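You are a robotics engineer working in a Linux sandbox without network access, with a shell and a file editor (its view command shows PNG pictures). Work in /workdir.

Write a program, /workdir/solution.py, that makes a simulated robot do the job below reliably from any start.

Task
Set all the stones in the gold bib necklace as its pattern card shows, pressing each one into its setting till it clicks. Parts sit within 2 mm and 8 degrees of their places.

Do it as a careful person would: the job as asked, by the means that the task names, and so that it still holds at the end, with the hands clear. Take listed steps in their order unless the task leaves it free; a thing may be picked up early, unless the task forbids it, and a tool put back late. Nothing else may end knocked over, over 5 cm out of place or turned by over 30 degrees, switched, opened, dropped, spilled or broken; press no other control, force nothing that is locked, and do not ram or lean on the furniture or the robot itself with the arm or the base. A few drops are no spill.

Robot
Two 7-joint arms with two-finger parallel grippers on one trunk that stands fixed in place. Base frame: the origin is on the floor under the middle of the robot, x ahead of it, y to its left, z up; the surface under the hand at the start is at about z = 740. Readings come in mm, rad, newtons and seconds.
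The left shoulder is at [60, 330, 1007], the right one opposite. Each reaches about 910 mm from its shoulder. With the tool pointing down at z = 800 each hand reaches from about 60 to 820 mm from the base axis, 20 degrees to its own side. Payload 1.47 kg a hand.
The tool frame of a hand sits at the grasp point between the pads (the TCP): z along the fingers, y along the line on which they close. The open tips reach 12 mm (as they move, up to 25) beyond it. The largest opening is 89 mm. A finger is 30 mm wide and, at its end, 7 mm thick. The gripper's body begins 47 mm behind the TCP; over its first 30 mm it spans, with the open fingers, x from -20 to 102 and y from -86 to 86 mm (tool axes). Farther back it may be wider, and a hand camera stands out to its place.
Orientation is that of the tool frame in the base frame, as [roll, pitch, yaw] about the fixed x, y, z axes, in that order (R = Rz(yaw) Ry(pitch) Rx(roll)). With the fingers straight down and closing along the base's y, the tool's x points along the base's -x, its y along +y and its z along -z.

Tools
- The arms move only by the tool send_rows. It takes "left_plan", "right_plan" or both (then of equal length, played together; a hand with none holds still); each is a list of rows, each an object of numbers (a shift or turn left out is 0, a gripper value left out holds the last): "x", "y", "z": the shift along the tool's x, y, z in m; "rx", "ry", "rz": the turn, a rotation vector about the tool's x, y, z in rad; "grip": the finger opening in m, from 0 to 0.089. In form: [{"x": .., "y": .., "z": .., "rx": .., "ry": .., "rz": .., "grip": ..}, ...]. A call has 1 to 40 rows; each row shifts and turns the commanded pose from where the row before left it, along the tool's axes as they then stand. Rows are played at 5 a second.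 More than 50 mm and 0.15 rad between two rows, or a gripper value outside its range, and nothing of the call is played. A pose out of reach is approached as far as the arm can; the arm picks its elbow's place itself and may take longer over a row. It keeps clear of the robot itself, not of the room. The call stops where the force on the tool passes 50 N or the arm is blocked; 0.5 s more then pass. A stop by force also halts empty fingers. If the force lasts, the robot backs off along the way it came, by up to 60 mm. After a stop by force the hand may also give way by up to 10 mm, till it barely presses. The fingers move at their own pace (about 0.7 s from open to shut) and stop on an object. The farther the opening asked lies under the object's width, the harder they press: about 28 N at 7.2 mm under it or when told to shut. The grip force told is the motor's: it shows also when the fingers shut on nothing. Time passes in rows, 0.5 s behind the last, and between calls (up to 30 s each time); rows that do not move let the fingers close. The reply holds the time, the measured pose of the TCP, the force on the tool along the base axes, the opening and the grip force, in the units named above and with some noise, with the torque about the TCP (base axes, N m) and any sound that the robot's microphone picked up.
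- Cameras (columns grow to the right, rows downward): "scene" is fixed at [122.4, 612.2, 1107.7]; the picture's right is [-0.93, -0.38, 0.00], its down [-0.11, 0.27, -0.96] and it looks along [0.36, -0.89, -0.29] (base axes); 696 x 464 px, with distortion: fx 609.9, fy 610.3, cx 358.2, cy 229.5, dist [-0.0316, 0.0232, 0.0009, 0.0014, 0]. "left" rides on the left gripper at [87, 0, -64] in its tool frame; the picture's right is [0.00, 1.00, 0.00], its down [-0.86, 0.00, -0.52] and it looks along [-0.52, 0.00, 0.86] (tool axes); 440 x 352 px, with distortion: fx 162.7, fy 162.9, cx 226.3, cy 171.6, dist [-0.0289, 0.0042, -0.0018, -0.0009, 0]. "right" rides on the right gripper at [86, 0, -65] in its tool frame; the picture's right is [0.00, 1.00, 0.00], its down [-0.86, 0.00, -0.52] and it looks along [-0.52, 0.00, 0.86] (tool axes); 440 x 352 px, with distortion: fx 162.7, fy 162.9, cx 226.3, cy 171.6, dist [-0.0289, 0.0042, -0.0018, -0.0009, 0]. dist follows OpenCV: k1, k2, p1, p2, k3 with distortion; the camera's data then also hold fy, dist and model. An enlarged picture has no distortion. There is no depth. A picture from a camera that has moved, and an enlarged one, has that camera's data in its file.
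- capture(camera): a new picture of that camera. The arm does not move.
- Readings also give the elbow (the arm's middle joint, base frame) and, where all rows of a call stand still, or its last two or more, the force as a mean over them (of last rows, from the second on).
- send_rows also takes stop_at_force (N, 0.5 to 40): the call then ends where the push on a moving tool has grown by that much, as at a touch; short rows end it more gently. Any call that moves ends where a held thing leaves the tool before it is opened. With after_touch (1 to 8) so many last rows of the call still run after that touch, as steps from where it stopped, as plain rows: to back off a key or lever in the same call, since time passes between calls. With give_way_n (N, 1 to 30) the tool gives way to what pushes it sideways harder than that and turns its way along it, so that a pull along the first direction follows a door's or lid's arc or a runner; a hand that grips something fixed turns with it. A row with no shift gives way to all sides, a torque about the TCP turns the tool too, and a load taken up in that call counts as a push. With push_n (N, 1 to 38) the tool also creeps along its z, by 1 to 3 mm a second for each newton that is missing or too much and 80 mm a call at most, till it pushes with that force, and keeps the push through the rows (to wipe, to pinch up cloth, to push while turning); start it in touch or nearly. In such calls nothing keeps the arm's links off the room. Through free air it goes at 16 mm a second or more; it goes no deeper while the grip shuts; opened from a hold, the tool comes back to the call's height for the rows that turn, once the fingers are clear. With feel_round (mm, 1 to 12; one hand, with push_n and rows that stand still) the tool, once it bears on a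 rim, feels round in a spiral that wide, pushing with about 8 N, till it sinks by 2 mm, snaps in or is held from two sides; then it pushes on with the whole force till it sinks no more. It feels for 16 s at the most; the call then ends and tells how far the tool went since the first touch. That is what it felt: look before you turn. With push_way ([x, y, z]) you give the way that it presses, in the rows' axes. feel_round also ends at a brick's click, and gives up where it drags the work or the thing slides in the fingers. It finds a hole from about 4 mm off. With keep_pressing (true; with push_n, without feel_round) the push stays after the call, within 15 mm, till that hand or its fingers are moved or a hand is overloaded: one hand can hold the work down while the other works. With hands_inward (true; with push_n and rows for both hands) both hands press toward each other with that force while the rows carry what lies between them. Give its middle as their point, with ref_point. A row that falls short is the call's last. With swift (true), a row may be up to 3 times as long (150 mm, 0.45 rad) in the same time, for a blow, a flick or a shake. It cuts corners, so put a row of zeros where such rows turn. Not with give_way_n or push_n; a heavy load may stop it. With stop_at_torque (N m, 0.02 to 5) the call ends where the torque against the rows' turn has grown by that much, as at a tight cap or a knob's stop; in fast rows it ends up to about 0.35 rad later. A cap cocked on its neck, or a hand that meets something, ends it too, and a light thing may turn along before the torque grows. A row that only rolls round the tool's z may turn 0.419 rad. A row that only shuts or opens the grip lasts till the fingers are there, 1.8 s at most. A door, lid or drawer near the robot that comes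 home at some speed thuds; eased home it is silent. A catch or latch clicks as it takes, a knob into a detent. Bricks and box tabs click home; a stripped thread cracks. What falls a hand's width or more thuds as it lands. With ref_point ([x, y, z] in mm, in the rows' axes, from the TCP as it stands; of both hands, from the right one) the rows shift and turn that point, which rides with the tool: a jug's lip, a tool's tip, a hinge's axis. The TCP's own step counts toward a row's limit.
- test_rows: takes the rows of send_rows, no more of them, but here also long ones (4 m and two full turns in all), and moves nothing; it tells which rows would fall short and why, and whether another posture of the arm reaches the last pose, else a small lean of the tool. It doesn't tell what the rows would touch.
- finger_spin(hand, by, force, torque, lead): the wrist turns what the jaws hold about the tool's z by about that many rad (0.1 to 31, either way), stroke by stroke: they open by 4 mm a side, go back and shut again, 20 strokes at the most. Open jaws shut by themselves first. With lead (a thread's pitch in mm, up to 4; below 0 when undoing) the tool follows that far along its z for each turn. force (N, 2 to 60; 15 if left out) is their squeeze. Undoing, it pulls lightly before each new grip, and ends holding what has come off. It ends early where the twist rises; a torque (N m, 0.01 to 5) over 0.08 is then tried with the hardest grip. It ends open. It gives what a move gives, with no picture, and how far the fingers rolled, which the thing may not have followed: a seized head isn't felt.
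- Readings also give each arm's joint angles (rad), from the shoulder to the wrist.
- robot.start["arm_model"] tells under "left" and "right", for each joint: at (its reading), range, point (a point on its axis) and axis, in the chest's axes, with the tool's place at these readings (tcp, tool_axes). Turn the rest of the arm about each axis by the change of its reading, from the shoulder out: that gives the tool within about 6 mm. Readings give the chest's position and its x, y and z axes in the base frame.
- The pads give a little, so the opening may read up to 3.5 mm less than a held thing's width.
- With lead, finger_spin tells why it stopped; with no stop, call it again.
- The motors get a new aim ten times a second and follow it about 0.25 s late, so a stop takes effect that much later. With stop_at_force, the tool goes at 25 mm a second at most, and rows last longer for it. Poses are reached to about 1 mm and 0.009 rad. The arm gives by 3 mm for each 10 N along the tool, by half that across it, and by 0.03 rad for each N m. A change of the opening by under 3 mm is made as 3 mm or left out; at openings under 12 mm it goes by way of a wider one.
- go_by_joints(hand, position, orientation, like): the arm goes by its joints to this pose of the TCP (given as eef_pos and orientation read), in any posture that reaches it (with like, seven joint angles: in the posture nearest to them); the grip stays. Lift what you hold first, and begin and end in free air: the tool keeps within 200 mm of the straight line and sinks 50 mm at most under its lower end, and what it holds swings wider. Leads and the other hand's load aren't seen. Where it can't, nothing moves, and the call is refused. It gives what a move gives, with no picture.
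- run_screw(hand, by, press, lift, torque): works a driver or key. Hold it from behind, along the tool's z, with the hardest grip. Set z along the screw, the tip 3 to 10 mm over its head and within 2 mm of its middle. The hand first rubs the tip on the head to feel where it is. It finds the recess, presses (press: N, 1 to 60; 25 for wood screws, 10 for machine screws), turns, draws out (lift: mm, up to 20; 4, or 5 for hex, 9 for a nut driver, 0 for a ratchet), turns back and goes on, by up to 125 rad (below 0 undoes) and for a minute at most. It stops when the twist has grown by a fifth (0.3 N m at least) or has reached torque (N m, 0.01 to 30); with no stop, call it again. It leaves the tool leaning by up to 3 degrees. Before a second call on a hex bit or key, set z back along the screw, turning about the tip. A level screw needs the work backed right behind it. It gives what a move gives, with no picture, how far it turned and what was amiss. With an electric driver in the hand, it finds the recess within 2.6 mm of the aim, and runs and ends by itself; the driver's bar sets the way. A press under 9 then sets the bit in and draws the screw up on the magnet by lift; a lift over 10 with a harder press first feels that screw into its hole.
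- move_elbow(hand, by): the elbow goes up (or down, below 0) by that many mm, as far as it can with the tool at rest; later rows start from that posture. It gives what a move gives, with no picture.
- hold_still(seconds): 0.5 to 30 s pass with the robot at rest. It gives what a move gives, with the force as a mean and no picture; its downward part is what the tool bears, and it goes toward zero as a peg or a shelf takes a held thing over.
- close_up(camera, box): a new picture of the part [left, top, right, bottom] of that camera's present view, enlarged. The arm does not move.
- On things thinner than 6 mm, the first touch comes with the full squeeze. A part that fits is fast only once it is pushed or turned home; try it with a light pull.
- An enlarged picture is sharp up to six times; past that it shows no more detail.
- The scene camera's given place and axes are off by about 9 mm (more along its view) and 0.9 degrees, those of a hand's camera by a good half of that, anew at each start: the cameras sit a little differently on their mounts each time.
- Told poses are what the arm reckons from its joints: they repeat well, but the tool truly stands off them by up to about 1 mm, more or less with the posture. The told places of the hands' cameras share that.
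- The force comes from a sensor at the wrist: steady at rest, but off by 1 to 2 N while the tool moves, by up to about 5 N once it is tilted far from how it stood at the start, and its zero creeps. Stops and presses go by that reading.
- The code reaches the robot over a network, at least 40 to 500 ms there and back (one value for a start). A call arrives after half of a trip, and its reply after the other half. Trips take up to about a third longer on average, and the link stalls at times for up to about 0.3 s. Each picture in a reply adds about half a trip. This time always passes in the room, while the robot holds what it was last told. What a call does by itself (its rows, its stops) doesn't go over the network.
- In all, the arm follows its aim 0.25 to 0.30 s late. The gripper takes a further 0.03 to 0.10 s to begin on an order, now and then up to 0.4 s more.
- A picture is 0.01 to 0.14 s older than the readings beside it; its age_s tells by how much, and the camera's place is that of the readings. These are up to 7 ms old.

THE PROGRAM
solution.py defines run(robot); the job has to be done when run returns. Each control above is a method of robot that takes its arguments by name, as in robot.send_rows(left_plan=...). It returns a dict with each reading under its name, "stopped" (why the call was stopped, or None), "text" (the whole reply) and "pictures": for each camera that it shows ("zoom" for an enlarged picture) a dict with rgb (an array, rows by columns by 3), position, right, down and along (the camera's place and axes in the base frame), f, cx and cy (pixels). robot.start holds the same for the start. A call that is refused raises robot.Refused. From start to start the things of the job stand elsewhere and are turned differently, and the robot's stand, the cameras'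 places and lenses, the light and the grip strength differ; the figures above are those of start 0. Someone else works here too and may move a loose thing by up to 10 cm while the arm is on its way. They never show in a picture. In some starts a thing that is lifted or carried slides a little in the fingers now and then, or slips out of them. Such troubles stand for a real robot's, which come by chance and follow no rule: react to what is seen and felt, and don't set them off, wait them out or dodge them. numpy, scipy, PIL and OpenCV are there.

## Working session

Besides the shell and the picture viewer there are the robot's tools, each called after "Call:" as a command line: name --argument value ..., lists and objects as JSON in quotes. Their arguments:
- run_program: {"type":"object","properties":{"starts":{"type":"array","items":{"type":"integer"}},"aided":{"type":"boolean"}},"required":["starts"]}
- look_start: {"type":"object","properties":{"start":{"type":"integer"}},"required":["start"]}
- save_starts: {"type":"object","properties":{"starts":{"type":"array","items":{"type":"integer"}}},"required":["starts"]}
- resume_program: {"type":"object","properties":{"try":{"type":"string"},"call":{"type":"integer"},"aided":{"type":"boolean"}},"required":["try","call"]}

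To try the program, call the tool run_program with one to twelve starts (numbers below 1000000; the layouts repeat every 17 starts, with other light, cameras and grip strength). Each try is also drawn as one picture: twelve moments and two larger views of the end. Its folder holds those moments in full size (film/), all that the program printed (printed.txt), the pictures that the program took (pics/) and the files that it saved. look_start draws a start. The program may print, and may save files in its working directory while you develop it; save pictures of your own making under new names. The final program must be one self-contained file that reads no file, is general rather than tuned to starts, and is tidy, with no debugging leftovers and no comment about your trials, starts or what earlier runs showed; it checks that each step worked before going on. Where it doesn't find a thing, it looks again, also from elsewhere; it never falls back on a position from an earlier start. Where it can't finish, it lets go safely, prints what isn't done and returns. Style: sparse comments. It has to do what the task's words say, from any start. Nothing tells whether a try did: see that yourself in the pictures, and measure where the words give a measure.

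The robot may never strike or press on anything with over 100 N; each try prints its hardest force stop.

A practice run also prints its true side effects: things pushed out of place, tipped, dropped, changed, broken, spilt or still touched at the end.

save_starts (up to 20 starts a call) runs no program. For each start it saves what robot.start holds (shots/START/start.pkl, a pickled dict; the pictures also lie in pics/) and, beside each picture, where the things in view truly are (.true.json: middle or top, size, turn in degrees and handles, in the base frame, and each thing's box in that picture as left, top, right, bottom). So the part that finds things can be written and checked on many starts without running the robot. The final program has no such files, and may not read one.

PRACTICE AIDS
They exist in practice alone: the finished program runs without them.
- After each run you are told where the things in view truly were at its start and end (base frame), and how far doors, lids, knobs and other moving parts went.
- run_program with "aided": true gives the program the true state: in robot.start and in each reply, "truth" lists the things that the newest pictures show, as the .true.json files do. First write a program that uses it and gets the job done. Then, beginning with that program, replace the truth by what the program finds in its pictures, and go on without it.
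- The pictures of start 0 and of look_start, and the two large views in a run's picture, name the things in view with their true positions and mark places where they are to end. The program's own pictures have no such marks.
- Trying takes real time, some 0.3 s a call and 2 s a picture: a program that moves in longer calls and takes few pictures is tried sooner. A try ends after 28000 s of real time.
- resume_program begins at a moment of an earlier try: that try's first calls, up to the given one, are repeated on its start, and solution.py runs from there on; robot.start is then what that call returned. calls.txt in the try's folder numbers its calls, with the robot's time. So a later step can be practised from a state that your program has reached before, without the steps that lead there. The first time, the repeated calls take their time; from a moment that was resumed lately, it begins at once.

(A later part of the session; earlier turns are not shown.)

View /workdir/runs/002_start12/pics/000_scene.png

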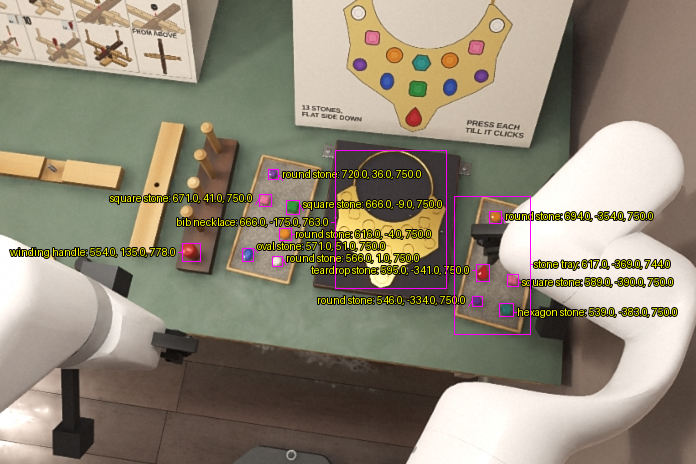

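```bash
cd /workdir; python3 -c "
import pickle,json,numpy as np
for i in (10,12,13,15):
    for c in ('scene','left','right'):
        for t in json.load(open(f'shots/{i}/pics/000_{c}.true.json'))['things']:
            if t['name'] in ('bib necklace','winding handle') or 'tray' in t['name']: print(i,c,t)
for i in range(17):
    s=pickle.load(open(f'shots/{i}/start.pkl','rb'))
    from scipy.spatial.transform import Rotation as Ro
    for h in ('left','right'):
        R=Ro.from_euler('xyz',s[h+'_orientation']).as_matrix()
        p=s['pictures'][h]
        print(i,h,np.round(R.T@(p['position']-s[h+'_eef_pos']),1),np.round(R.T@p['right'],3),np.round(R.T@p['along'],3),end=' | ')
    print()
"
```

```text
10 scene {'name': 'stone tray', 'centre': [520.0, -397.0, 744.0], 'size': [110.0, 215.0, 9.0], 'yaw': -86.0, 'tilt': 0, 'foot_top_z': [740.0, 749.0], 'box': [353, 206, 489, 295]}
10 scene {'name': 'winding handle', 'centre': [504.0, 135.0, 778.0], 'size': [24.0, 24.0, 60.0], 'yaw': -90.0, 'tilt': 0, 'foot_top_z': [748.0, 808.0], 'box': [99, 385, 123, 419]}
10 left {'name': 'stone tray', 'centre': [520.0, -397.0, 744.0], 'size': [110.0, 215.0, 9.0], 'yaw': -86.0, 'tilt': 0, 'foot_top_z': [740.0, 749.0], 'box': [-7, 86, 83, 170]}
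10 left {'name': 'winding handle', 'centre': [504.0, 135.0, 778.0], 'size': [24.0, 24.0, 60.0], 'yaw': -90.0, 'tilt': 0, 'foot_top_z': [748.0, 808.0], 'box': [239, 125, 250, 138]}
10 right {'name': 'stone tray', 'centre': [520.0, -397.0, 744.0], 'size': [110.0, 215.0, 9.0], 'yaw': -86.0, 'tilt': 0, 'foot_top_z': [740.0, 749.0], 'box': [191, 67, 254, 175]}
10 right {'name': 'winding handle', 'centre': [504.0, 135.0, 778.0], 'size': [24.0, 24.0, 60.0], 'yaw': -90.0, 'tilt': 0, 'foot_top_z': [748.0, 808.0]}
12 scene {'name': 'stone tray', 'centre': [617.0, -369.0, 744.0], 'size': [110.0, 215.0, 9.0], 'yaw': -98.0, 'tilt': 0, 'foot_top_z': [740.0, 749.0], 'box': [454, 196, 530, 334]}
12 scene {'name': 'bib necklace', 'centre': [666.0, -175.0, 763.0], 'size': [186.0, 247.0, 7.0], 'yaw': -90.0, 'tilt': 0, 'foot_top_z': [759.0, 766.0], 'box': [335, 150, 446, 288]}
12 scene {'name': 'winding handle', 'centre': [554.0, 135.0, 778.0], 'size': [24.0, 24.0, 60.0], 'yaw': -90.0, 'tilt': 0, 'foot_top_z': [748.0, 808.0], 'box': [182, 243, 200, 261]}
12 left {'name': 'stone tray', 'centre': [617.0, -369.0, 744.0], 'size': [110.0, 215.0, 9.0], 'yaw': -98.0, 'tilt': 0, 'foot_top_z': [740.0, 749.0], 'box': [56, 159, 112, 218]}
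12 left {'name': 'bib necklace', 'centre': [666.0, -175.0, 763.0], 'size': [186.0, 247.0, 7.0], 'yaw': -90.0, 'tilt': 0, 'foot_top_z': [759.0, 766.0], 'box': [117, 175, 179, 232]}
12 left {'name': 'winding handle', 'centre': [554.0, 135.0, 778.0], 'size': [24.0, 24.0, 60.0], 'yaw': -90.0, 'tilt': 0, 'foot_top_z': [748.0, 808.0], 'box': [243, 176, 253, 190]}
12 right {'name': 'stone tray', 'centre': [617.0, -369.0, 744.0], 'size': [110.0, 215.0, 9.0], 'yaw': -98.0, 'tilt': 0, 'foot_top_z': [740.0, 749.0], 'box': [192, 93, 251, 188]}
12 right {'name': 'bib necklace', 'centre': [666.0, -175.0, 763.0], 'size': [186.0, 247.0, 7.0], 'yaw': -90.0, 'tilt': 0, 'foot_top_z': [759.0, 766.0], 'box': [260, 115, 343, 209]}
12 right {'name': 'winding handle', 'centre': [554.0, 135.0, 778.0], 'size': [24.0, 24.0, 60.0], 'yaw': -90.0, 'tilt': 0, 'foot_top_z': [748.0, 808.0]}
13 scene {'name': 'winding handle', 'centre': [504.0, 85.0, 778.0], 'size': [24.0, 24.0, 60.0], 'yaw': -90.0, 'tilt': 0, 'foot_top_z': [748.0, 808.0], 'box': [86, 415, 113, 454]}
13 scene {'name': 'bib necklace', 'centre': [616.0, -225.0, 763.0], 'size': [186.0, 247.0, 7.0], 'yaw': -90.0, 'tilt': 0, 'foot_top_z': [759.0, 766.0], 'box': [202, 235, 331, 322]}
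13 left {'name': 'winding handle', 'centre': [504.0, 85.0, 778.0], 'size': [24.0, 24.0, 60.0], 'yaw': -90.0, 'tilt': 0, 'foot_top_z': [748.0, 808.0], 'box': [258, 130, 269, 143]}
13 left {'name': 'bib necklace', 'centre': [616.0, -225.0, 763.0], 'size': [186.0, 247.0, 7.0], 'yaw': -90.0, 'tilt': 0, 'foot_top_z': [759.0, 766.0], 'box': [114, 128, 183, 204]}
13 right {'name': 'winding handle', 'centre': [504.0, 85.0, 778.0], 'size': [24.0, 24.0, 60.0], 'yaw': -90.0, 'tilt': 0, 'foot_top_z': [748.0, 808.0], 'box': [395, 158, 421, 175]}
13 right {'name': 'bib necklace', 'centre': [616.0, -225.0, 763.0], 'size': [186.0, 247.0, 7.0], 'yaw': -90.0, 'tilt': 0, 'foot_top_z': [759.0, 766.0], 'box': [228, 157, 299, 230]}
15 scene {'name': 'stone tray', 'centre': [373.0, -375.0, 744.0], 'size': [110.0, 215.0, 9.0], 'yaw': -96.0, 'tilt': 0, 'foot_top_z': [740.0, 749.0], 'box': [438, 193, 508, 308]}
15 left {'name': 'stone tray', 'centre': [373.0, -375.0, 744.0], 'size': [110.0, 215.0, 9.0], 'yaw': -96.0, 'tilt': 0, 'foot_top_z': [740.0, 749.0], 'box': [7, 47, 94, 149]}
15 right {'name': 'stone tray', 'centre': [373.0, -375.0, 744.0], 'size': [110.0, 215.0, 9.0], 'yaw': -96.0, 'tilt': 0, 'foot_top_z': [740.0, 749.0], 'box': [208, -18, 295, 139]}
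0 left [ 87.3  -0.7 -65.1] [ 0.     1.    -0.001] [-0.516  0.001  0.857] | 0 right [ 85.4  -0.  -64.5] [-0.     1.    -0.001] [-0.516  0.001  0.856] | 
1 left [ 86.6  -0.6 -65.5] [-0.     1.    -0.002] [-0.518  0.001  0.855] | 1 right [ 85.8  -0.4 -64.7] [-0.001  1.    -0.001] [-0.517  0.     0.856] | 
2 left [ 86.   -0.4 -65.5] [0.002 1.    0.001] [-0.516 -0.     0.857] | 2 right [ 85.6   0.3 -64.7] [-0.     1.     0.001] [-0.516 -0.001  0.856] | 
3 left [ 86.6   0.5 -65.3] [-0.     1.    -0.001] [-0.517  0.001  0.856] | 3 right [ 86.8  -0.1 -64.3] [-0.001  1.     0.001] [-0.516 -0.001  0.857] | 
4 left [ 86.4  -0.8 -65.7] [0.001 1.    0.001] [-0.517 -0.     0.856] | 4 right [ 85.2  -0.1 -64.6] [0.    1.    0.002] [-0.517 -0.002  0.856] | 
5 left [ 87.    0.3 -65.4] [-0.001  1.     0.   ] [-0.516 -0.     0.857] | 5 right [ 86.6  -0.8 -64.7] [-0.001  1.    -0.001] [-0.516  0.     0.857] | 
6 left [ 87.2   0.1 -65.6] [ 0.001  1.    -0.001] [-0.518  0.001  0.856] | 6 right [ 86.7  -0.7 -64.7] [ 0.001  1.    -0.002] [-0.519  0.002  0.855] | 
7 left [ 85.8   0.  -65.5] [-0.001  1.    -0.001] [-0.517  0.     0.856] | 7 right [ 86.6   0.8 -64.3] [-0.002  1.     0.   ] [-0.518 -0.001  0.855] | 
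8 left [ 85.4  -0.4 -65.8] [0.    1.    0.002] [-0.516 -0.001  0.856] | 8 right [ 86.1   0.7 -64.9] [-0.001  1.     0.002] [-0.517 -0.002  0.856] | 
9 left [ 86.1  -0.6 -65.8] [-0.  1. -0.] [-0.517 -0.     0.856] | 9 right [ 85.6   0.  -64.7] [ 0.001  1.    -0.   ] [-0.516  0.001  0.857] | 
10 left [ 85.7  -0.1 -65.8] [-0.001  1.     0.001] [-0.516 -0.001  0.857] | 10 right [ 86.    0.9 -64.5] [-0.001  1.     0.002] [-0.516 -0.002  0.857] | 
11 left [ 86.6   0.3 -65.3] [0.    1.    0.001] [-0.516 -0.001  0.856] | 11 right [ 86.8  -0.5 -64.9] [0.001 1.    0.001] [-0.516 -0.     0.856] | 
12 left [ 85.8   0.8 -65.2] [0.    1.    0.001] [-0.516 -0.     0.856] | 12 right [ 87.2   0.9 -64.9] [-0.  1.  0.] [-0.516 -0.001  0.857] | 
13 left [ 85.7   0.3 -65.5] [-0.001  1.    -0.   ] [-0.516  0.     0.856] | 13 right [ 86.7   0.8 -64.9] [-0.001  1.    -0.   ] [-0.516 -0.001  0.857] | 
14 left [ 85.5  -0.2 -65.7] [-0.001  1.    -0.004] [-0.517  0.003  0.856] | 14 right [ 86.1   1.  -64.6] [-0.003  1.    -0.002] [-0.518  0.001  0.855] | 
15 left [ 86.5  -0.6 -65.5] [-0.001  1.     0.   ] [-0.516 -0.001  0.856] | 15 right [ 85.5  -0.5 -64.8] [-0.001  1.     0.   ] [-0.517 -0.001  0.856] | 
16 left [ 86.3  -1.1 -65.3] [ 0.001  1.    -0.001] [-0.518  0.001  0.855] | 16 right [ 85.4   0.1 -64.7] [ 0.001  1.    -0.001] [-0.518  0.001  0.855] | 
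```

```bash
mkdir -p /workdir/dev; cd /workdir; cat > dev/xlib.py <<'EOF'
import pickle, os
import numpy as np
from scipy.spatial.transform import Rotation as Ro

def down(yaw, lean=(0,0,0)):
    return Ro.from_rotvec(lean).as_matrix() @ Ro.from_euler('xyz', [np.pi, 0, np.pi + yaw]).as_matrix()

class X:
    def __init__(s, robot):
        s.r = robot; s.last = robot.start; s.log = [('start', {}, robot.start)]
    def call(s, name, tag='', **kw):
        o = getattr(s.r, name)(**kw)
        s.log.append((name + ':' + tag, kw, o))
        if 'left_eef_pos' in o: s.last = o
        return o
    def pose(s, h):
        return np.array(s.last[h + '_eef_pos'], float), Ro.from_euler('xyz', s.last[h + '_orientation']).as_matrix()
    def rows(s, h, p, R=None, step=30., turn=0.12, grip=None):
        p0, R0 = s.pose(h)
        if R is None: R = R0
        rv = Ro.from_matrix(R0.T @ R).as_rotvec()
        d = np.array(p, float) - p0
        n = int(max(1, np.ceil(np.linalg.norm(d) / step), np.ceil(np.linalg.norm(rv) / turn)))
        out = []
        for i in range(n):
            Ri = R0 @ Ro.from_rotvec(rv * i / n).as_matrix()
            t = Ri.T @ d / n / 1000
            row = dict(zip(('x', 'y', 'z', 'rx', 'ry', 'rz'), map(float, (*t, *(rv / n)))))
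            if grip is not None: row['grip'] = grip / 1000
            out.append(row)
        return out
    def move(s, h, p, R=None, step=30., turn=0.12, grip=None, tag='', **kw):
        rows = s.rows(h, p, R, step, turn, grip)
        for i in range(0, len(rows), 40):
            o = s.call('send_rows', tag, **{h + '_plan': rows[i:i + 40]}, **kw)
        q, Q = s.pose(h)
        print('move', h, tag, np.round(p, 1), 'err', np.round(q - p, 2), None if R is None else np.round(Ro.from_matrix(Q @ R.T).as_rotvec(), 4), o['stopped'], o[h + '_contact_force'], o[h + '_gripper_width'], o['clock'], list(o.get('pictures', {})))
        return o
    def save(s):
        pickle.dump(s.log, open('log.pkl', 'wb'))
EOF
cat > dev/e1.py <<'EOF'
def run(robot):
    x = X(robot)
    print(os.getcwd(), os.listdir('.'))
    try:
        h = 'right'
        N = np.array([616., -225.])
        o = x.move(h, [N[0] + 30, N[1], 900], down(0))
        print(o['text']); print(list(o))
        o = x.call('capture', 'neck', camera=h)
        print(o['text']); print(list(o))
        for box in ([140, 10, 310, 146], [190, 45, 263, 104], [150, 60, 300, 100]):
            o = x.call('close_up', 'neck', camera=h, box=box)
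            print(o['text']); print({k: (v if k != 'rgb' else v.shape) for k, v in o['pictures']['zoom'].items()})
        o = x.call('close_up', 'card', camera=h, box=[110, 150, 340, 334])
        x.move(h, [N[0] + 40, N[1], 830], down(0))
        x.call('capture', 'neck2', camera=h)
        for u in (130, 226, 322):
            for v in (45, 120):
                x.call('close_up', 'neck2', camera=h, box=[u - 55, v - 44, u + 55, v + 44])
        x.move(h, [N[0] - 40, N[1], 830], down(0))
        x.call('capture', 'neck3', camera=h)
        x.call('close_up', 'neck3', camera=h, box=[171, 100, 281, 188])
        x.move(h, [541 + 60, -456, 830], down(0))
        x.call('capture', 'tray', camera=h)
        x.call('close_up', 'tray', camera=h, box=[151, 5, 301, 125])
        x.move(h, [541 - 40, -456, 810], down(0))
        x.call('capture', 'tray', camera=h)
        x.call('close_up', 'tray', camera=h, box=[151, 70, 301, 190])
        x.move(h, [541 - 40, -456, 810], down(0), grip=25)
        x.call('capture', 'tray', camera=h)
        x.call('close_up', 'tray', camera=h, box=[171, 180, 281, 268])
        x.call('capture', 'sc', camera='scene')
    finally:
        x.save()
EOF
cat dev/xlib.py dev/e1.py > solution.py
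```

```text
(no output)
```

Call:
run_program --starts '[13]' --aided true

```text
start 13: the program ran to its end; ended at 15 s after 27 calls; force stops 0; side effects: none; picture: runs/003_start13/film.png
truly, at the start (base frame, mm): teardrop stone middle [516.0, -432.0, 750.0], turned -90.0 degrees; square stone middle [593.0, -56.0, 750.0], turned -82.0 degrees; hexagon stone middle [466.0, -481.0, 750.0], turned -90.0 degrees; oval stone middle [487.0, -21.0, 750.0], turned -82.0 degrees; oval stone middle [566.0, -482.0, 750.0], turned -90.0 degrees; round stone middle [543.0, -63.0, 750.0], turned -82.0 degrees; round stone middle [616.0, -432.0, 750.0], turned -90.0 degrees; round stone middle [466.0, -431.0, 750.0], turned -90.0 degrees; round stone middle [635.0, 0.0, 750.0], turned -82.0 degrees; square stone middle [586.0, -7.0, 750.0], turned -82.0 degrees; square stone middle [516.0, -482.0, 750.0], turned -90.0 degrees; round stone middle [566.0, -432.0, 750.0], turned -90.0 degrees; round stone middle [494.0, -70.0, 750.0], turned -82.0 degrees; yarn peg middle [552.0, 85.0, 801.0], turned -90.0 degrees; winding handle middle [504.0, 85.0, 778.0], turned -90.0 degrees; bib necklace middle [616.0, -225.0, 763.0], turned -90.0 degrees
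truly, at the end (base frame, mm): teardrop stone middle [516.0, -432.0, 750.0], turned -90.0 degrees; square stone middle [593.0, -56.0, 750.0], turned -82.0 degrees; hexagon stone middle [466.0, -481.0, 750.0], turned -90.0 degrees; oval stone middle [487.0, -21.0, 750.0], turned -82.0 degrees; oval stone middle [566.0, -482.0, 750.0], turned -90.0 degrees; round stone middle [543.0, -63.0, 750.0], turned -82.0 degrees; round stone middle [616.0, -432.0, 750.0], turned -90.0 degrees; round stone middle [466.0, -431.0, 750.0], turned -90.0 degrees; round stone middle [635.0, 0.0, 750.0], turned -82.0 degrees; square stone middle [586.0, -7.0, 750.0], turned -82.0 degrees; square stone middle [516.0, -482.0, 750.0], turned -90.0 degrees; round stone middle [566.0, -432.0, 750.0], turned -90.0 degrees; round stone middle [494.0, -70.0, 750.0], turned -82.0 degrees; stone tray middle [541.0, -457.0, 744.0], turned -90.0 degrees; bib necklace middle [616.0, -225.0, 763.0], turned -90.0 degrees; yarn peg middle [552.0, 85.0, 801.0], turned -90.0 degrees
 -2.424]
left_elbow: [143.1, 268.0, 1286.0]
right_eef_pos: [646.6, -225.8, 899.7]
right_orientation: [-3.14, -0.002, -3.138]
right_contact_force: [0.0, -0.1, -0.1]
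right_torque: [0.0, -0.01, 0.0]
right_gripper_width: 88.8
right_gripper_force: 0.0
right_joint angles: [-2.201, -0.763, 2.084, 1.548, 0.688, 1.243, 2.911]
right_elbow: [227.0, -178.0, 1200.9]
right joints allow a turn about the tool's z of: [0.175, -6.283]
chest position: [-0.1, -0.0, 1007.0]
chest axes: [[1.0, 0.0, 0.0], [0.0, 1.0, 0.0], [0.0, 0.0, 1.0]]
['stopped', 'text', 'clock', 'left_eef_pos', 'left_orientation', 'left_contact_force', 'left_torque', 'left_gripper_width', 'left_gripper_force', 'left_joint angles', 'left_elbow', 'right_eef_pos', 'right_orientation', 'right_contact_force', 'right_torque', 'right_gripper_width', 'right_gripper_force', 'right_joint angles', 'right_elbow', "right joints allow a turn about the tool's z of", 'chest position', 'chest axes', 'truth', 'pictures']
taken
['stopped', 'text', 'taken', 'truth', 'pictures']
2.50 times; it has an f, cx and cy of its own
{'position': array([ 559.6, -224.9,  964.2]), 'right': array([-0.0026,  1.    , -0.0013]), 'down': array([0.8566, 0.0029, 0.516 ]), 'along': array([ 5.160e-01,  2.000e-04, -8.566e-01]), 'f': 407.2, 'cx': 222.5, 'cy': 414.6, 'age_s': 0.04, 'rgb': (351, 440, 3)}
5.80 times; it has an f, cx and cy of its own
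{'position': array([ 559.6, -224.7,  964.3]), 'right': array([-0.0026,  1.    , -0.001 ]), 'down': array([0.8563, 0.0027, 0.5165]), 'along': array([ 5.165e-01,  4.000e-04, -8.563e-01]), 'f': 943.3, 'cx': 217.8, 'cy': 743.3, 'age_s': 0.047, 'rgb': (351, 440, 3)}
2.89 times; it has an f, cx and cy of its own
{'position': array([ 559.5, -224.9,  964.4]), 'right': array([-0.0024,  1.    , -0.0013]), 'down': array([0.8561, 0.0027, 0.5168]), 'along': array([ 5.168e-01,  2.000e-04, -8.562e-01]), 'f': 469.8, 'cx': 223.2, 'cy': 442.1, 'age_s': 0.033, 'rgb': (351, 440, 3)}
move right  [ 656. -225.  830.] err [-0.2  0.3  1.1] [-0.0016  0.002  -0.0056] None [-0.1, -0.2, -0.2] 88.8 5.1 []
move right  [ 576. -225.  830.] err [-0.5  0.5 -1.4] [ 0.0016 -0.005   0.0016] None [0.2, -0.3, 0.0] 88.8 8.0 []
move right  [ 601 -456  830] err [1.  1.9 0.1] [-0.0016 -0.      0.0036] None [-0.3, 3.0, 0.3] 88.8 10.8 []
move right  [ 501 -456  810] err [0.  1.2 0.6] [-0.0116  0.003   0.0056] None [3.1, 5.9, 1.7] 88.8 12.7 []
move right  [ 501 -456  810] err [-0.3 -2.  -0.4] [ 0.0156 -0.0021 -0.0106] None [-0.2, 0.0, 0.2] 24.8 14.2 []
```

```bash
cd /workdir/runs/003_start13; ls -R . | head -70; head -c 2500 printed.txt; cat calls.txt | cut -c1-200 | head -40
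```

```text
.:
calls.txt
film
film.png
log.pkl
pics
printed.txt
solution.py

./film:
00_0s.png
01_0s.png
02_5s.png
03_5s.png
04_5s.png
05_11s.png
06_11s.png
07_15s.png
08_15s.png
09_15s.png
10_15s.png
11_15s.png

./pics:
000_left.json
000_left.png
000_right.json
000_right.png
000_scene.json
000_scene.png
002_right.json
002_right.png
003_zoom.json
003_zoom.png
004_zoom.json
004_zoom.png
005_zoom.json
005_zoom.png
006_zoom.json
006_zoom.png
009_right.json
009_right.png
010_zoom.json
010_zoom.png
011_zoom.json
011_zoom.png
012_zoom.json
012_zoom.png
013_zoom.json
013_zoom.png
014_zoom.json
014_zoom.png
015_zoom.json
015_zoom.png
017_right.json
017_right.png
018_zoom.json
018_zoom.png
021_right.json
021_right.png
022_zoom.json
022_zoom.png
024_right.json
024_right.png
025_zoom.json
025_zoom.png
027_right.json
027_right.png
028_zoom.json
028_zoom.png
/workdir/runs/003_start13 ['.link', 'solution.py', 'printed.txt', 'pics']
move right  [ 646. -225.  900.] err [ 0.6 -0.8 -0.3] [-0.0016  0.002   0.0036] None [0.0, -0.1, -0.1] 88.8 2.7 []
clock: 2.7
left_eef_pos: [462.8, -7.5, 1100.9]
left_orientation: [-3.141, 0.0, -3.141]
left_contact_force: [-0.1, -0.5, 0.0]
left_torque: [0.07, -0.01, -0.01]
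left_gripper_width: 88.8
left_gripper_force: 0.1
left_joint angles: [0.557, 0.18, 0.162, 1.438, -0.03, 1.525, -2.424]
left_elbow: [143.1, 268.0, 1286.0]
right_eef_pos: [646.6, -225.8, 899.7]
right_orientation: [-3.14, -0.002, -3.138]
right_contact_force: [0.0, -0.1, -0.1]
right_torque: [0.0, -0.01, 0.0]
right_gripper_width: 88.8
right_gripper_force: 0.0
right_joint angles: [-2.201, -0.763, 2.084, 1.548, 0.688, 1.243, 2.911]
right_elbow: [227.0, -178.0, 1200.9]
right joints allow a turn about the tool's z of: [0.175, -6.283]
chest position: [-0.1, -0.0, 1007.0]
chest axes: [[1.0, 0.0, 0.0], [0.0, 1.0, 0.0], [0.0, 0.0, 1.0]]
['stopped', 'text', 'clock', 'left_eef_pos', 'left_orientation', 'left_contact_force', 'left_torque', 'left_gripper_width', 'left_gripper_force', 'left_joint angles', 'left_elbow', 'right_eef_pos', 'right_orientation', 'right_contact_force', 'right_torque', 'right_gripper_width', 'right_gripper_force', 'right_joint angles', 'right_elbow', "right joints allow a turn about the tool's z of", 'chest position', 'chest axes', 'truth', 'pictures']
taken
['stopped', 'text', 'taken', 'truth', 'pictures']
2.50 times; it has an f, cx and cy of its own
{'position': array([ 559.6, -224.9,  964.2]), 'right': array([-0.0026,  1.    , -0.0013]), 'down': array([0.8566, 0.0029, 0.516 ]), 'along': array([ 5.160e-01,  2.000e-04, -8.566e-01]), 'f': 407.2, 'cx': 222.5, 'cy': 414.6, 'age_s': 0.04, 'rgb': (351, 440, 3)}
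5.80 times; it has an f, cx and cy of its own
{'position': array([ 559.6, -224.7,  964.3]), 'right': array([-0.0026,  1.    , -0.001 ]), 'down': array([0.8563, 0.0027, 0.5165]), 'along': array([ 5.165e-01,  4.000e-04, -8.563e-01]), 'f': 943.3, 'cx': 217.8, 'cy': 743.3, 'age_s': 0.047, 'rgb': (351, 440, 3)}
2.89 times; it has an f, cx and cy of its own
{'position': array([ 559.5, -224.9,  964.4]), 'right': array([-0.0024,  1.    , -0.0013]), 'down': array([0.8561, 0.0027, 0.5168]), 'along': array([ 5.168e-01,  2.000e-04, -8.562e-01]), 'f': 469.8, 'cx': 223.2, 'cy': 442.1, 'age_s': 0.033, 'rgb': (351, 440, 3)}
move right  [ 656. -225.  830.] err [-0.2  0.3  1.1] [-0.0016  0.002  -0.0056] None [-0.1, -0.2, -1 2.7 s send_rows
2 2.8 s capture
3 3.0 s close_up
4 3.3 s close_up
5 3.5 s close_up
6 3.7 s close_up
7 5.1 s send_rows
8 5.3 s capture
9 5.5 s close_up
10 5.7 s close_up
11 6.0 s close_up
12 6.2 s close_up
13 6.4 s close_up
14 6.6 s close_up
15 8.0 s send_rows
16 8.2 s capture
17 8.4 s close_up
18 10.8 s send_rows
19 10.9 s capture
20 11.2 s close_up
21 12.7 s send_rows
22 12.9 s capture
23 13.2 s close_up
24 14.2 s send_rows
25 14.4 s capture
26 14.6 s close_up
27 14.8 s capture
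```

View /workdir/runs/003_start13/film.png

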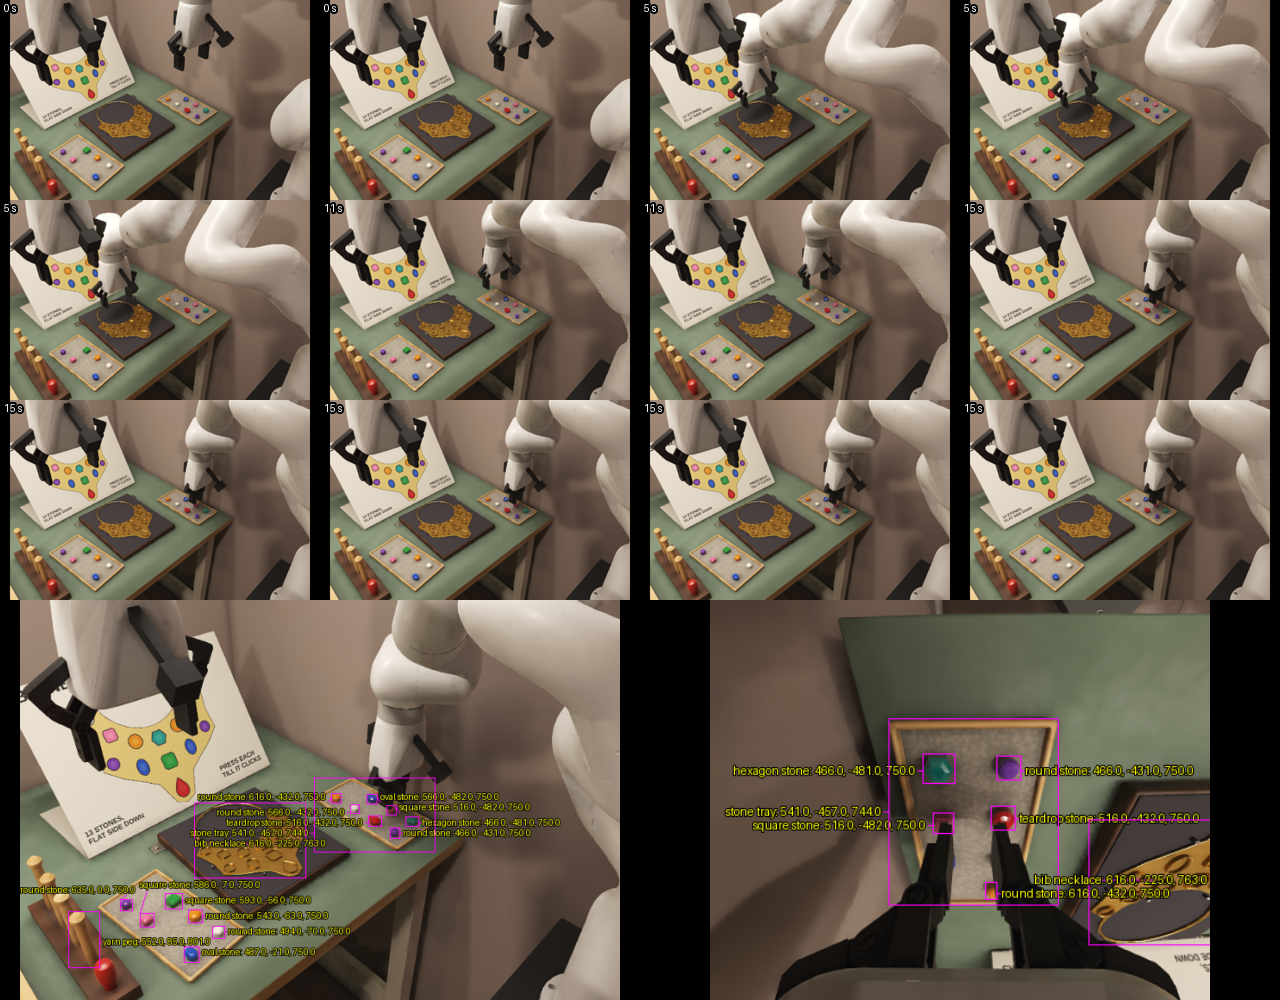

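```bash
cd /workdir; cat > dev/mont.py <<'EOF'
import sys,glob
from PIL import Image, ImageDraw
def mont(files,out,cols=4,scale=1):
    ims=[Image.open(f).convert('RGB') for f in files]
    w=max(i.width for i in ims); h=max(i.height for i in ims)
    w=min(w,440);h=min(h,352)
    M=Image.new('RGB',(int(w*scale)*cols,int(h*scale)*((len(ims)+cols-1)//cols)))
    for k,(i,f) in enumerate(zip(ims,files)):
        i=i.resize((int(w*scale),int(h*scale)),Image.LANCZOS) if (i.width>440 or scale!=1) else i
        ImageDraw.Draw(i).text((2,2),f.split('/')[-1][:-4],fill=(255,255,0))
        M.paste(i,((k%cols)*int(w*scale),(k//cols)*int(h*scale)))
    M.save(out)
if __name__=='__main__':
    mont(sys.argv[4:],sys.argv[1],int(sys.argv[2]),float(sys.argv[3]))
EOF
python3 dev/mont.py /tmp/m.png 4 1 $(ls runs/003_start13/pics/*.png | tail -n +4 | head -20); ls -la runs/003_start13/.link
```

```text
ls: cannot access 'runs/003_start13/.link': No such file or directory
```

View /tmp/m.png

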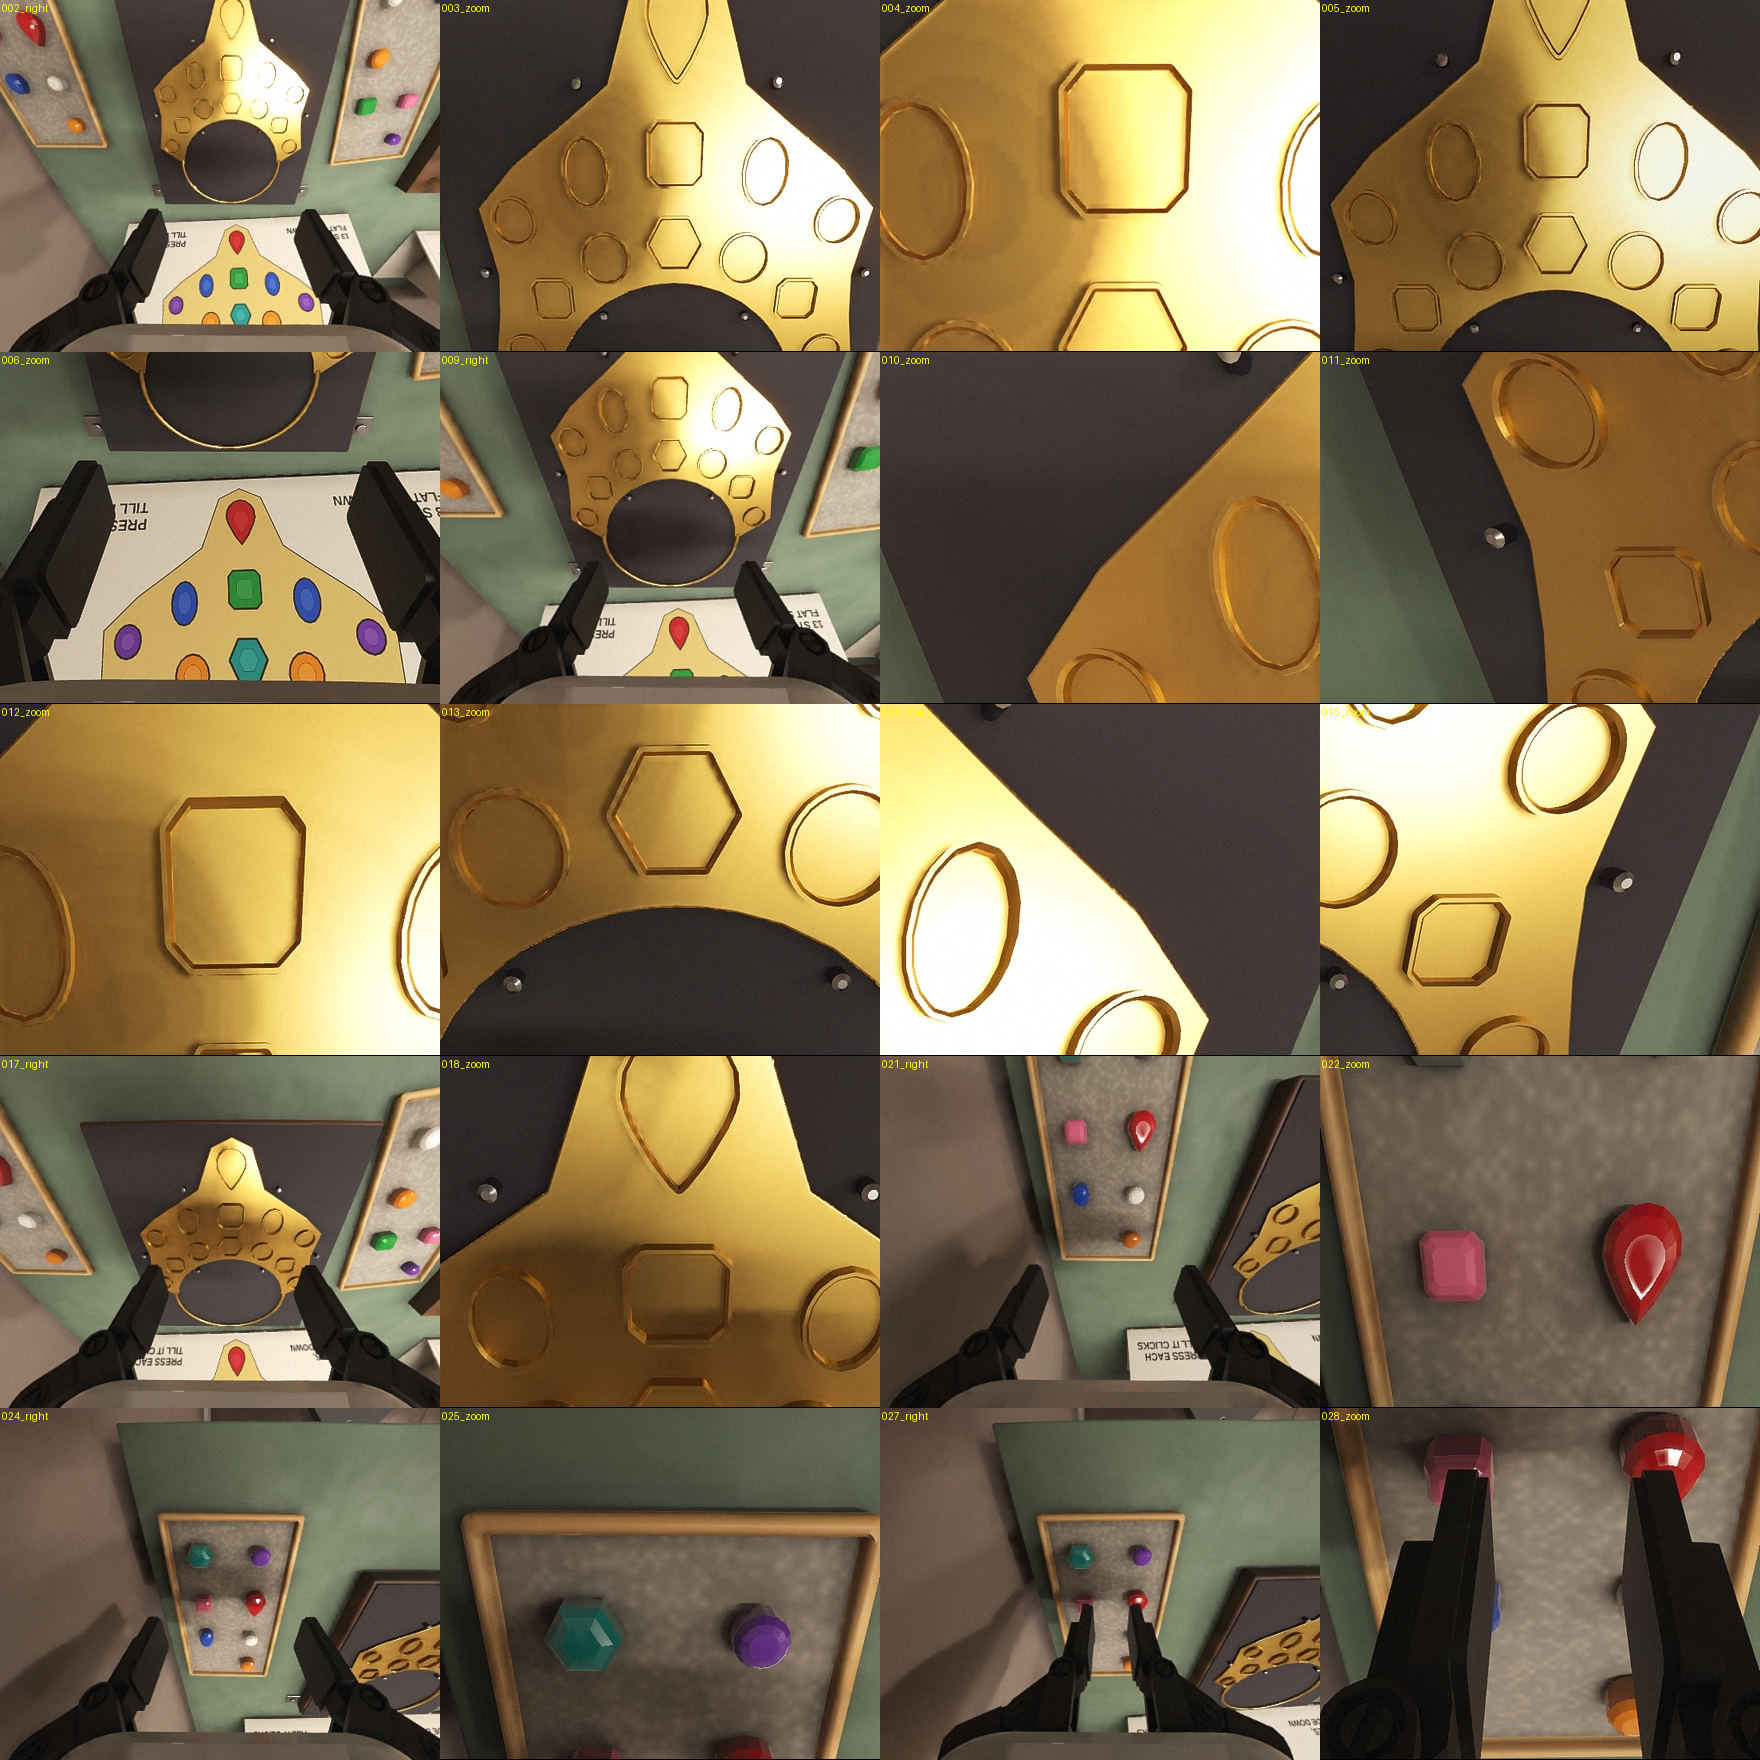

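```bash
cd /workdir; cat > dev/xlib.py <<'EOF'
import pickle, os
import numpy as np
from scipy.spatial.transform import Rotation as Ro

def down(yaw, lean=(0,0,0)):
    return Ro.from_rotvec(lean).as_matrix() @ Ro.from_euler('xyz', [np.pi, 0, np.pi + yaw]).as_matrix()

class X:
    def __init__(s, robot):
        s.r = robot; s.last = robot.start; s.log = [('start', {}, robot.start)]
        s.cmd = {h: s.pose(h) for h in ('left', 'right')}
    def call(s, name, tag='', **kw):
        o = getattr(s.r, name)(**kw)
        s.log.append((name + ':' + tag, kw, o))
        if 'left_eef_pos' in o: s.last = o
        return o
    def pose(s, h):
        return np.array(s.last[h + '_eef_pos'], float), Ro.from_euler('xyz', s.last[h + '_orientation']).as_matrix()
    def rows(s, h, p, R=None, step=30., turn=0.12, grip=None):
        p0, R0 = s.cmd[h]
        if R is None: R = R0
        rv = Ro.from_matrix(R0.T @ R).as_rotvec()
        d = np.array(p, float) - p0
        n = int(max(1, np.ceil(np.linalg.norm(d) / step), np.ceil(np.linalg.norm(rv) / turn)))
        out = []
        for i in range(n):
            Ri = R0 @ Ro.from_rotvec(rv * i / n).as_matrix()
            t = Ri.T @ d / n / 1000
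            row = dict(zip(('x', 'y', 'z', 'rx', 'ry', 'rz'), map(float, (*t, *(rv / n)))))
            if grip is not None: row['grip'] = grip / 1000
            out.append(row)
        return out, R
    def rep(s, h, o, tag):
        q, Q = s.pose(h); p, R = s.cmd[h]
        print(h[0], tag, np.round(p, 1), 'err', np.round(q - p, 2), np.round(Ro.from_matrix(Q @ R.T).as_rotvec(), 4), o['stopped'], o[h + '_contact_force'], o[h + '_gripper_width'], o[h + '_gripper_force'], o['clock'], o[h + '_joint angles'][6], [l for l in o['text'].split('\n') if not l.startswith(('left', 'right', 'chest', 'clock'))])
    def move(s, h, p, R=None, step=30., turn=0.12, grip=None, tag='', still=0, **kw):
        rows, R = s.rows(h, p, R, step, turn, grip)
        rows += [{'x': 0.}] * still
        for i in range(0, len(rows), 40):
            o = s.call('send_rows', tag, **{h + '_plan': rows[i:i + 40]}, **kw)
        s.cmd[h] = np.array(p, float), R
        s.rep(h, o, tag)
        if o['stopped']: s.cmd[h] = s.pose(h)
        return o
    def hold(s, h, t):
        o = s.call('hold_still', seconds=t); s.rep(h, o, 'hold'); return o
    def save(s):
        pickle.dump(s.log, open('log.pkl', 'wb'))
    def zoom(s, h, P, size, tag=''):
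        p, R = s.pose(h)
        v = R.T @ (np.array(P) - p) - [86, 0, -65]
        z = v @ [-0.5165, 0, 0.8563]
        u = 226.3 + 162.7 * v[1] / z; w = 171.6 + 162.7 * (v @ [-0.8563, 0, -0.5165]) / z
        a = max(36.7, 162.7 * size / z / 2); b = a * 0.8
        u = np.clip(u, a, 440 - a); w = np.clip(w, b, 352 - b)
        return s.call('close_up', tag, camera=h, box=[int(u - a), int(w - b), int(u + a), int(w + b)])
EOF
cat > dev/e2.py <<'EOF'
def run(robot):
    x = X(robot)
    try:
        h = 'right'
        N = np.array([616., -225.])
        p = np.array([N[0] - 20, N[1], 830])
        x.move(h, p, down(0))
        for i in range(3): x.hold(h, 0.5)
        for ax in range(3):
            for d in (0.3, 0.3, 0.3, -0.3, -0.3, -0.3, 1, -1):
                p = p + np.eye(3)[ax] * d
                x.move(h, p, tag='fine')
        for i in range(3): x.move(h, p, tag='zero')
        x.hold(h, 2)
        C = np.array([N[0] - 35, N[1], 762])
        for yaw, z, back in ((0, 880, 0), (0, 880, 86), (0, 830, 86), (0.8, 860, 50), (1.57, 860, 50), (2.3, 860, 50), (0, 860, 50), (-0.5, 860, 50)):
            d = np.array([np.cos(yaw), np.sin(yaw), 0])
            P = C + d * back; P[2] = z
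            x.move(h, P, down(yaw), still=3, tag='view')
            x.hold(h, 0.5)
            x.call('capture', 'full', camera=h)
            for dx, dy in ((-50, 0), (10, -50), (10, 50), (55, -55), (55, 55), (10, 0)):
                x.zoom(h, C + [dx, dy, 0], 100, 'neck')
    finally:
        x.save()
EOF
cat dev/xlib.py dev/e2.py > solution.py
```

```text
(no output)
```

Call:
run_program --starts '[13]'

```text
start 13: the program ran to its end; ended at 78 s after 104 calls; force stops 0; side effects: none; picture: runs/004_start13/film.png
truly, at the start (base frame, mm): teardrop stone middle [516.0, -432.0, 750.0], turned -90.0 degrees; square stone middle [593.0, -56.0, 750.0], turned -82.0 degrees; hexagon stone middle [466.0, -481.0, 750.0], turned -90.0 degrees; oval stone middle [487.0, -21.0, 750.0], turned -82.0 degrees; oval stone middle [566.0, -482.0, 750.0], turned -90.0 degrees; round stone middle [543.0, -63.0, 750.0], turned -82.0 degrees; round stone middle [616.0, -432.0, 750.0], turned -90.0 degrees; round stone middle [466.0, -431.0, 750.0], turned -90.0 degrees; round stone middle [635.0, 0.0, 750.0], turned -82.0 degrees; square stone middle [586.0, -7.0, 750.0], turned -82.0 degrees; square stone middle [516.0, -482.0, 750.0], turned -90.0 degrees; round stone middle [566.0, -432.0, 750.0], turned -90.0 degrees; round stone middle [494.0, -70.0, 750.0], turned -82.0 degrees; yarn peg middle [552.0, 85.0, 801.0], turned -90.0 degrees; winding handle middle [504.0, 85.0, 778.0], turned -90.0 degrees; bib necklace middle [616.0, -225.0, 763.0], turned -90.0 degrees
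truly, at the end (base frame, mm): teardrop stone middle [516.0, -432.0, 750.0], turned -90.0 degrees; square stone middle [593.0, -56.0, 750.0], turned -82.0 degrees; hexagon stone middle [466.0, -481.0, 750.0], turned -90.0 degrees; oval stone middle [487.0, -21.0, 750.0], turned -82.0 degrees; oval stone middle [566.0, -482.0, 750.0], turned -90.0 degrees; round stone middle [543.0, -63.0, 750.0], turned -82.0 degrees; round stone middle [616.0, -432.0, 750.0], turned -90.0 degrees; round stone middle [466.0, -431.0, 750.0], turned -90.0 degrees; round stone middle [635.0, 0.0, 750.0], turned -82.0 degrees; square stone middle [586.0, -7.0, 750.0], turned -82.0 degrees; square stone middle [516.0, -482.0, 750.0], turned -90.0 degrees; round stone middle [566.0, -432.0, 750.0], turned -90.0 degrees; round stone middle [494.0, -70.0, 750.0], turned -82.0 degrees; bib necklace middle [616.0, -225.0, 763.0], turned -90.0 degrees; stone tray middle [541.0, -457.0, 744.0], turned -90.0 degrees; stone tray middle [564.0, -35.0, 744.0], turned -82.0 degrees
 [-0.0006 -0.      0.0036] None [0.1, -0.1, -0.2] 88.8 0.1 28.3 2.848 []
r zero [ 596. -225.  830.] err [ 0.6 -0.2  0.3] [-0.0006 -0.      0.0036] None [0.1, -0.1, -0.2] 88.8 0.1 29.2 2.848 []
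r zero [ 596. -225.  830.] err [ 0.6 -0.2  0.3] [-0.0006 -0.      0.0036] None [0.3, -0.1, -0.2] 88.8 0.0 30.1 2.848 []
r zero [ 596. -225.  830.] err [ 0.6 -0.2  0.3] [-0.0006 -0.      0.0036] None [0.2, -0.1, -0.1] 88.8 0.1 31.0 2.848 []
r hold [ 596. -225.  830.] err [ 0.6 -0.2  0.3] [-0.0006 -0.      0.0036] None [0.1, -0.1, -0.1] 88.8 0.2 33.6 2.848 []
r view [ 581. -225.  880.] err [ 0.  -0.2  0.3] [-0.0006 -0.      0.0036] None [0.1, -0.2, 0.0] 88.8 0.1 35.4 2.902 []
r hold [ 581. -225.  880.] err [ 0.1 -0.3  0.2] [-0.0016 -0.      0.0036] None [0.1, -0.3, -0.1] 88.8 0.1 36.6 2.901 []
r view [ 667. -225.  880.] err [ 0.5 -0.3 -0.1] [-0.0006 -0.      0.0036] None [0.0, -0.2, 0.0] 88.8 0.0 40.1 2.909 []
r hold [ 667. -225.  880.] err [ 0.5 -0.3  0. ] [-0.0006 -0.      0.0036] None [0.1, -0.1, 0.0] 88.8 0.1 41.2 2.909 []
r view [ 667. -225.  830.] err [ 0.4 -0.1 -0.1] [-0.0006 -0.      0.0036] None [0.0, -0.1, -0.1] 88.8 0.0 44.5 2.875 []
r hold [ 667. -225.  830.] err [ 0.4 -0.1  0. ] [-0.0006 -0.      0.0036] None [0.2, -0.1, 0.0] 88.8 0.1 45.6 2.875 []
r view [ 615.8 -189.1  860. ] err [ 0.26 -0.77  0.1 ] [-0.0003 -0.0003 -0.0044] None [0.3, -0.1, 0.0] 88.8 0.1 49.9 2.213 []
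r hold [ 615.8 -189.1  860. ] err [ 0.26 -0.67  0.  ] [-0.0003 -0.0003 -0.0044] None [0.1, 0.0, 0.1] 88.8 0.0 51.0 2.213 []
r view [ 581. -175.  860.] err [-0.24 -0.2   0.2 ] [ 0.002  -0.0016 -0.0034] None [0.2, -0.3, 0.0] 88.8 0.1 55.4 1.564 []
r hold [ 581. -175.  860.] err [-0.24 -0.2   0.2 ] [ 0.002  -0.0016 -0.0034] None [0.3, -0.4, -0.1] 88.8 0.1 56.5 1.564 []
r view [ 547.7 -187.7  860. ] err [ 0.51 -0.19  0.  ] [ 0.0024 -0.0027 -0.0044] None [0.2, -0.1, 0.0] 88.8 0.1 60.8 0.911 []
r hold [ 547.7 -187.7  860. ] err [ 0.51 -0.19 -0.1 ] [ 0.0024 -0.0027 -0.0044] None [0.3, -0.1, -0.1] 88.8 0.1 61.9 0.911 []
r view [ 631. -225.  860.] err [ 0.1  0.1 -0.2] [-0.0016  0.002   0.0006] None [0.0, -0.2, 0.1] 88.8 0.1 69.0 2.885 []
r hold [ 631. -225.  860.] err [ 0.1  0.1 -0.2] [-0.0016  0.002   0.0006] None [0.1, -0.2, 0.1] 88.8 0.1 70.2 2.885 []
r view [ 624.9 -249.   860. ] err [-0.98 -0.63 -0.2 ] [ 0.0022 -0.0035  0.0064] None [0.2, -0.2, 0.0] 88.8 0.0 75.2 3.06 []
r hold [ 624.9 -249.   860. ] err [-0.98 -0.63 -0.2 ] [ 0.0022 -0.0035  0.0064] None [0.2, -0.2, 0.0] 88.8 0.1 76.3 3.06 []
```

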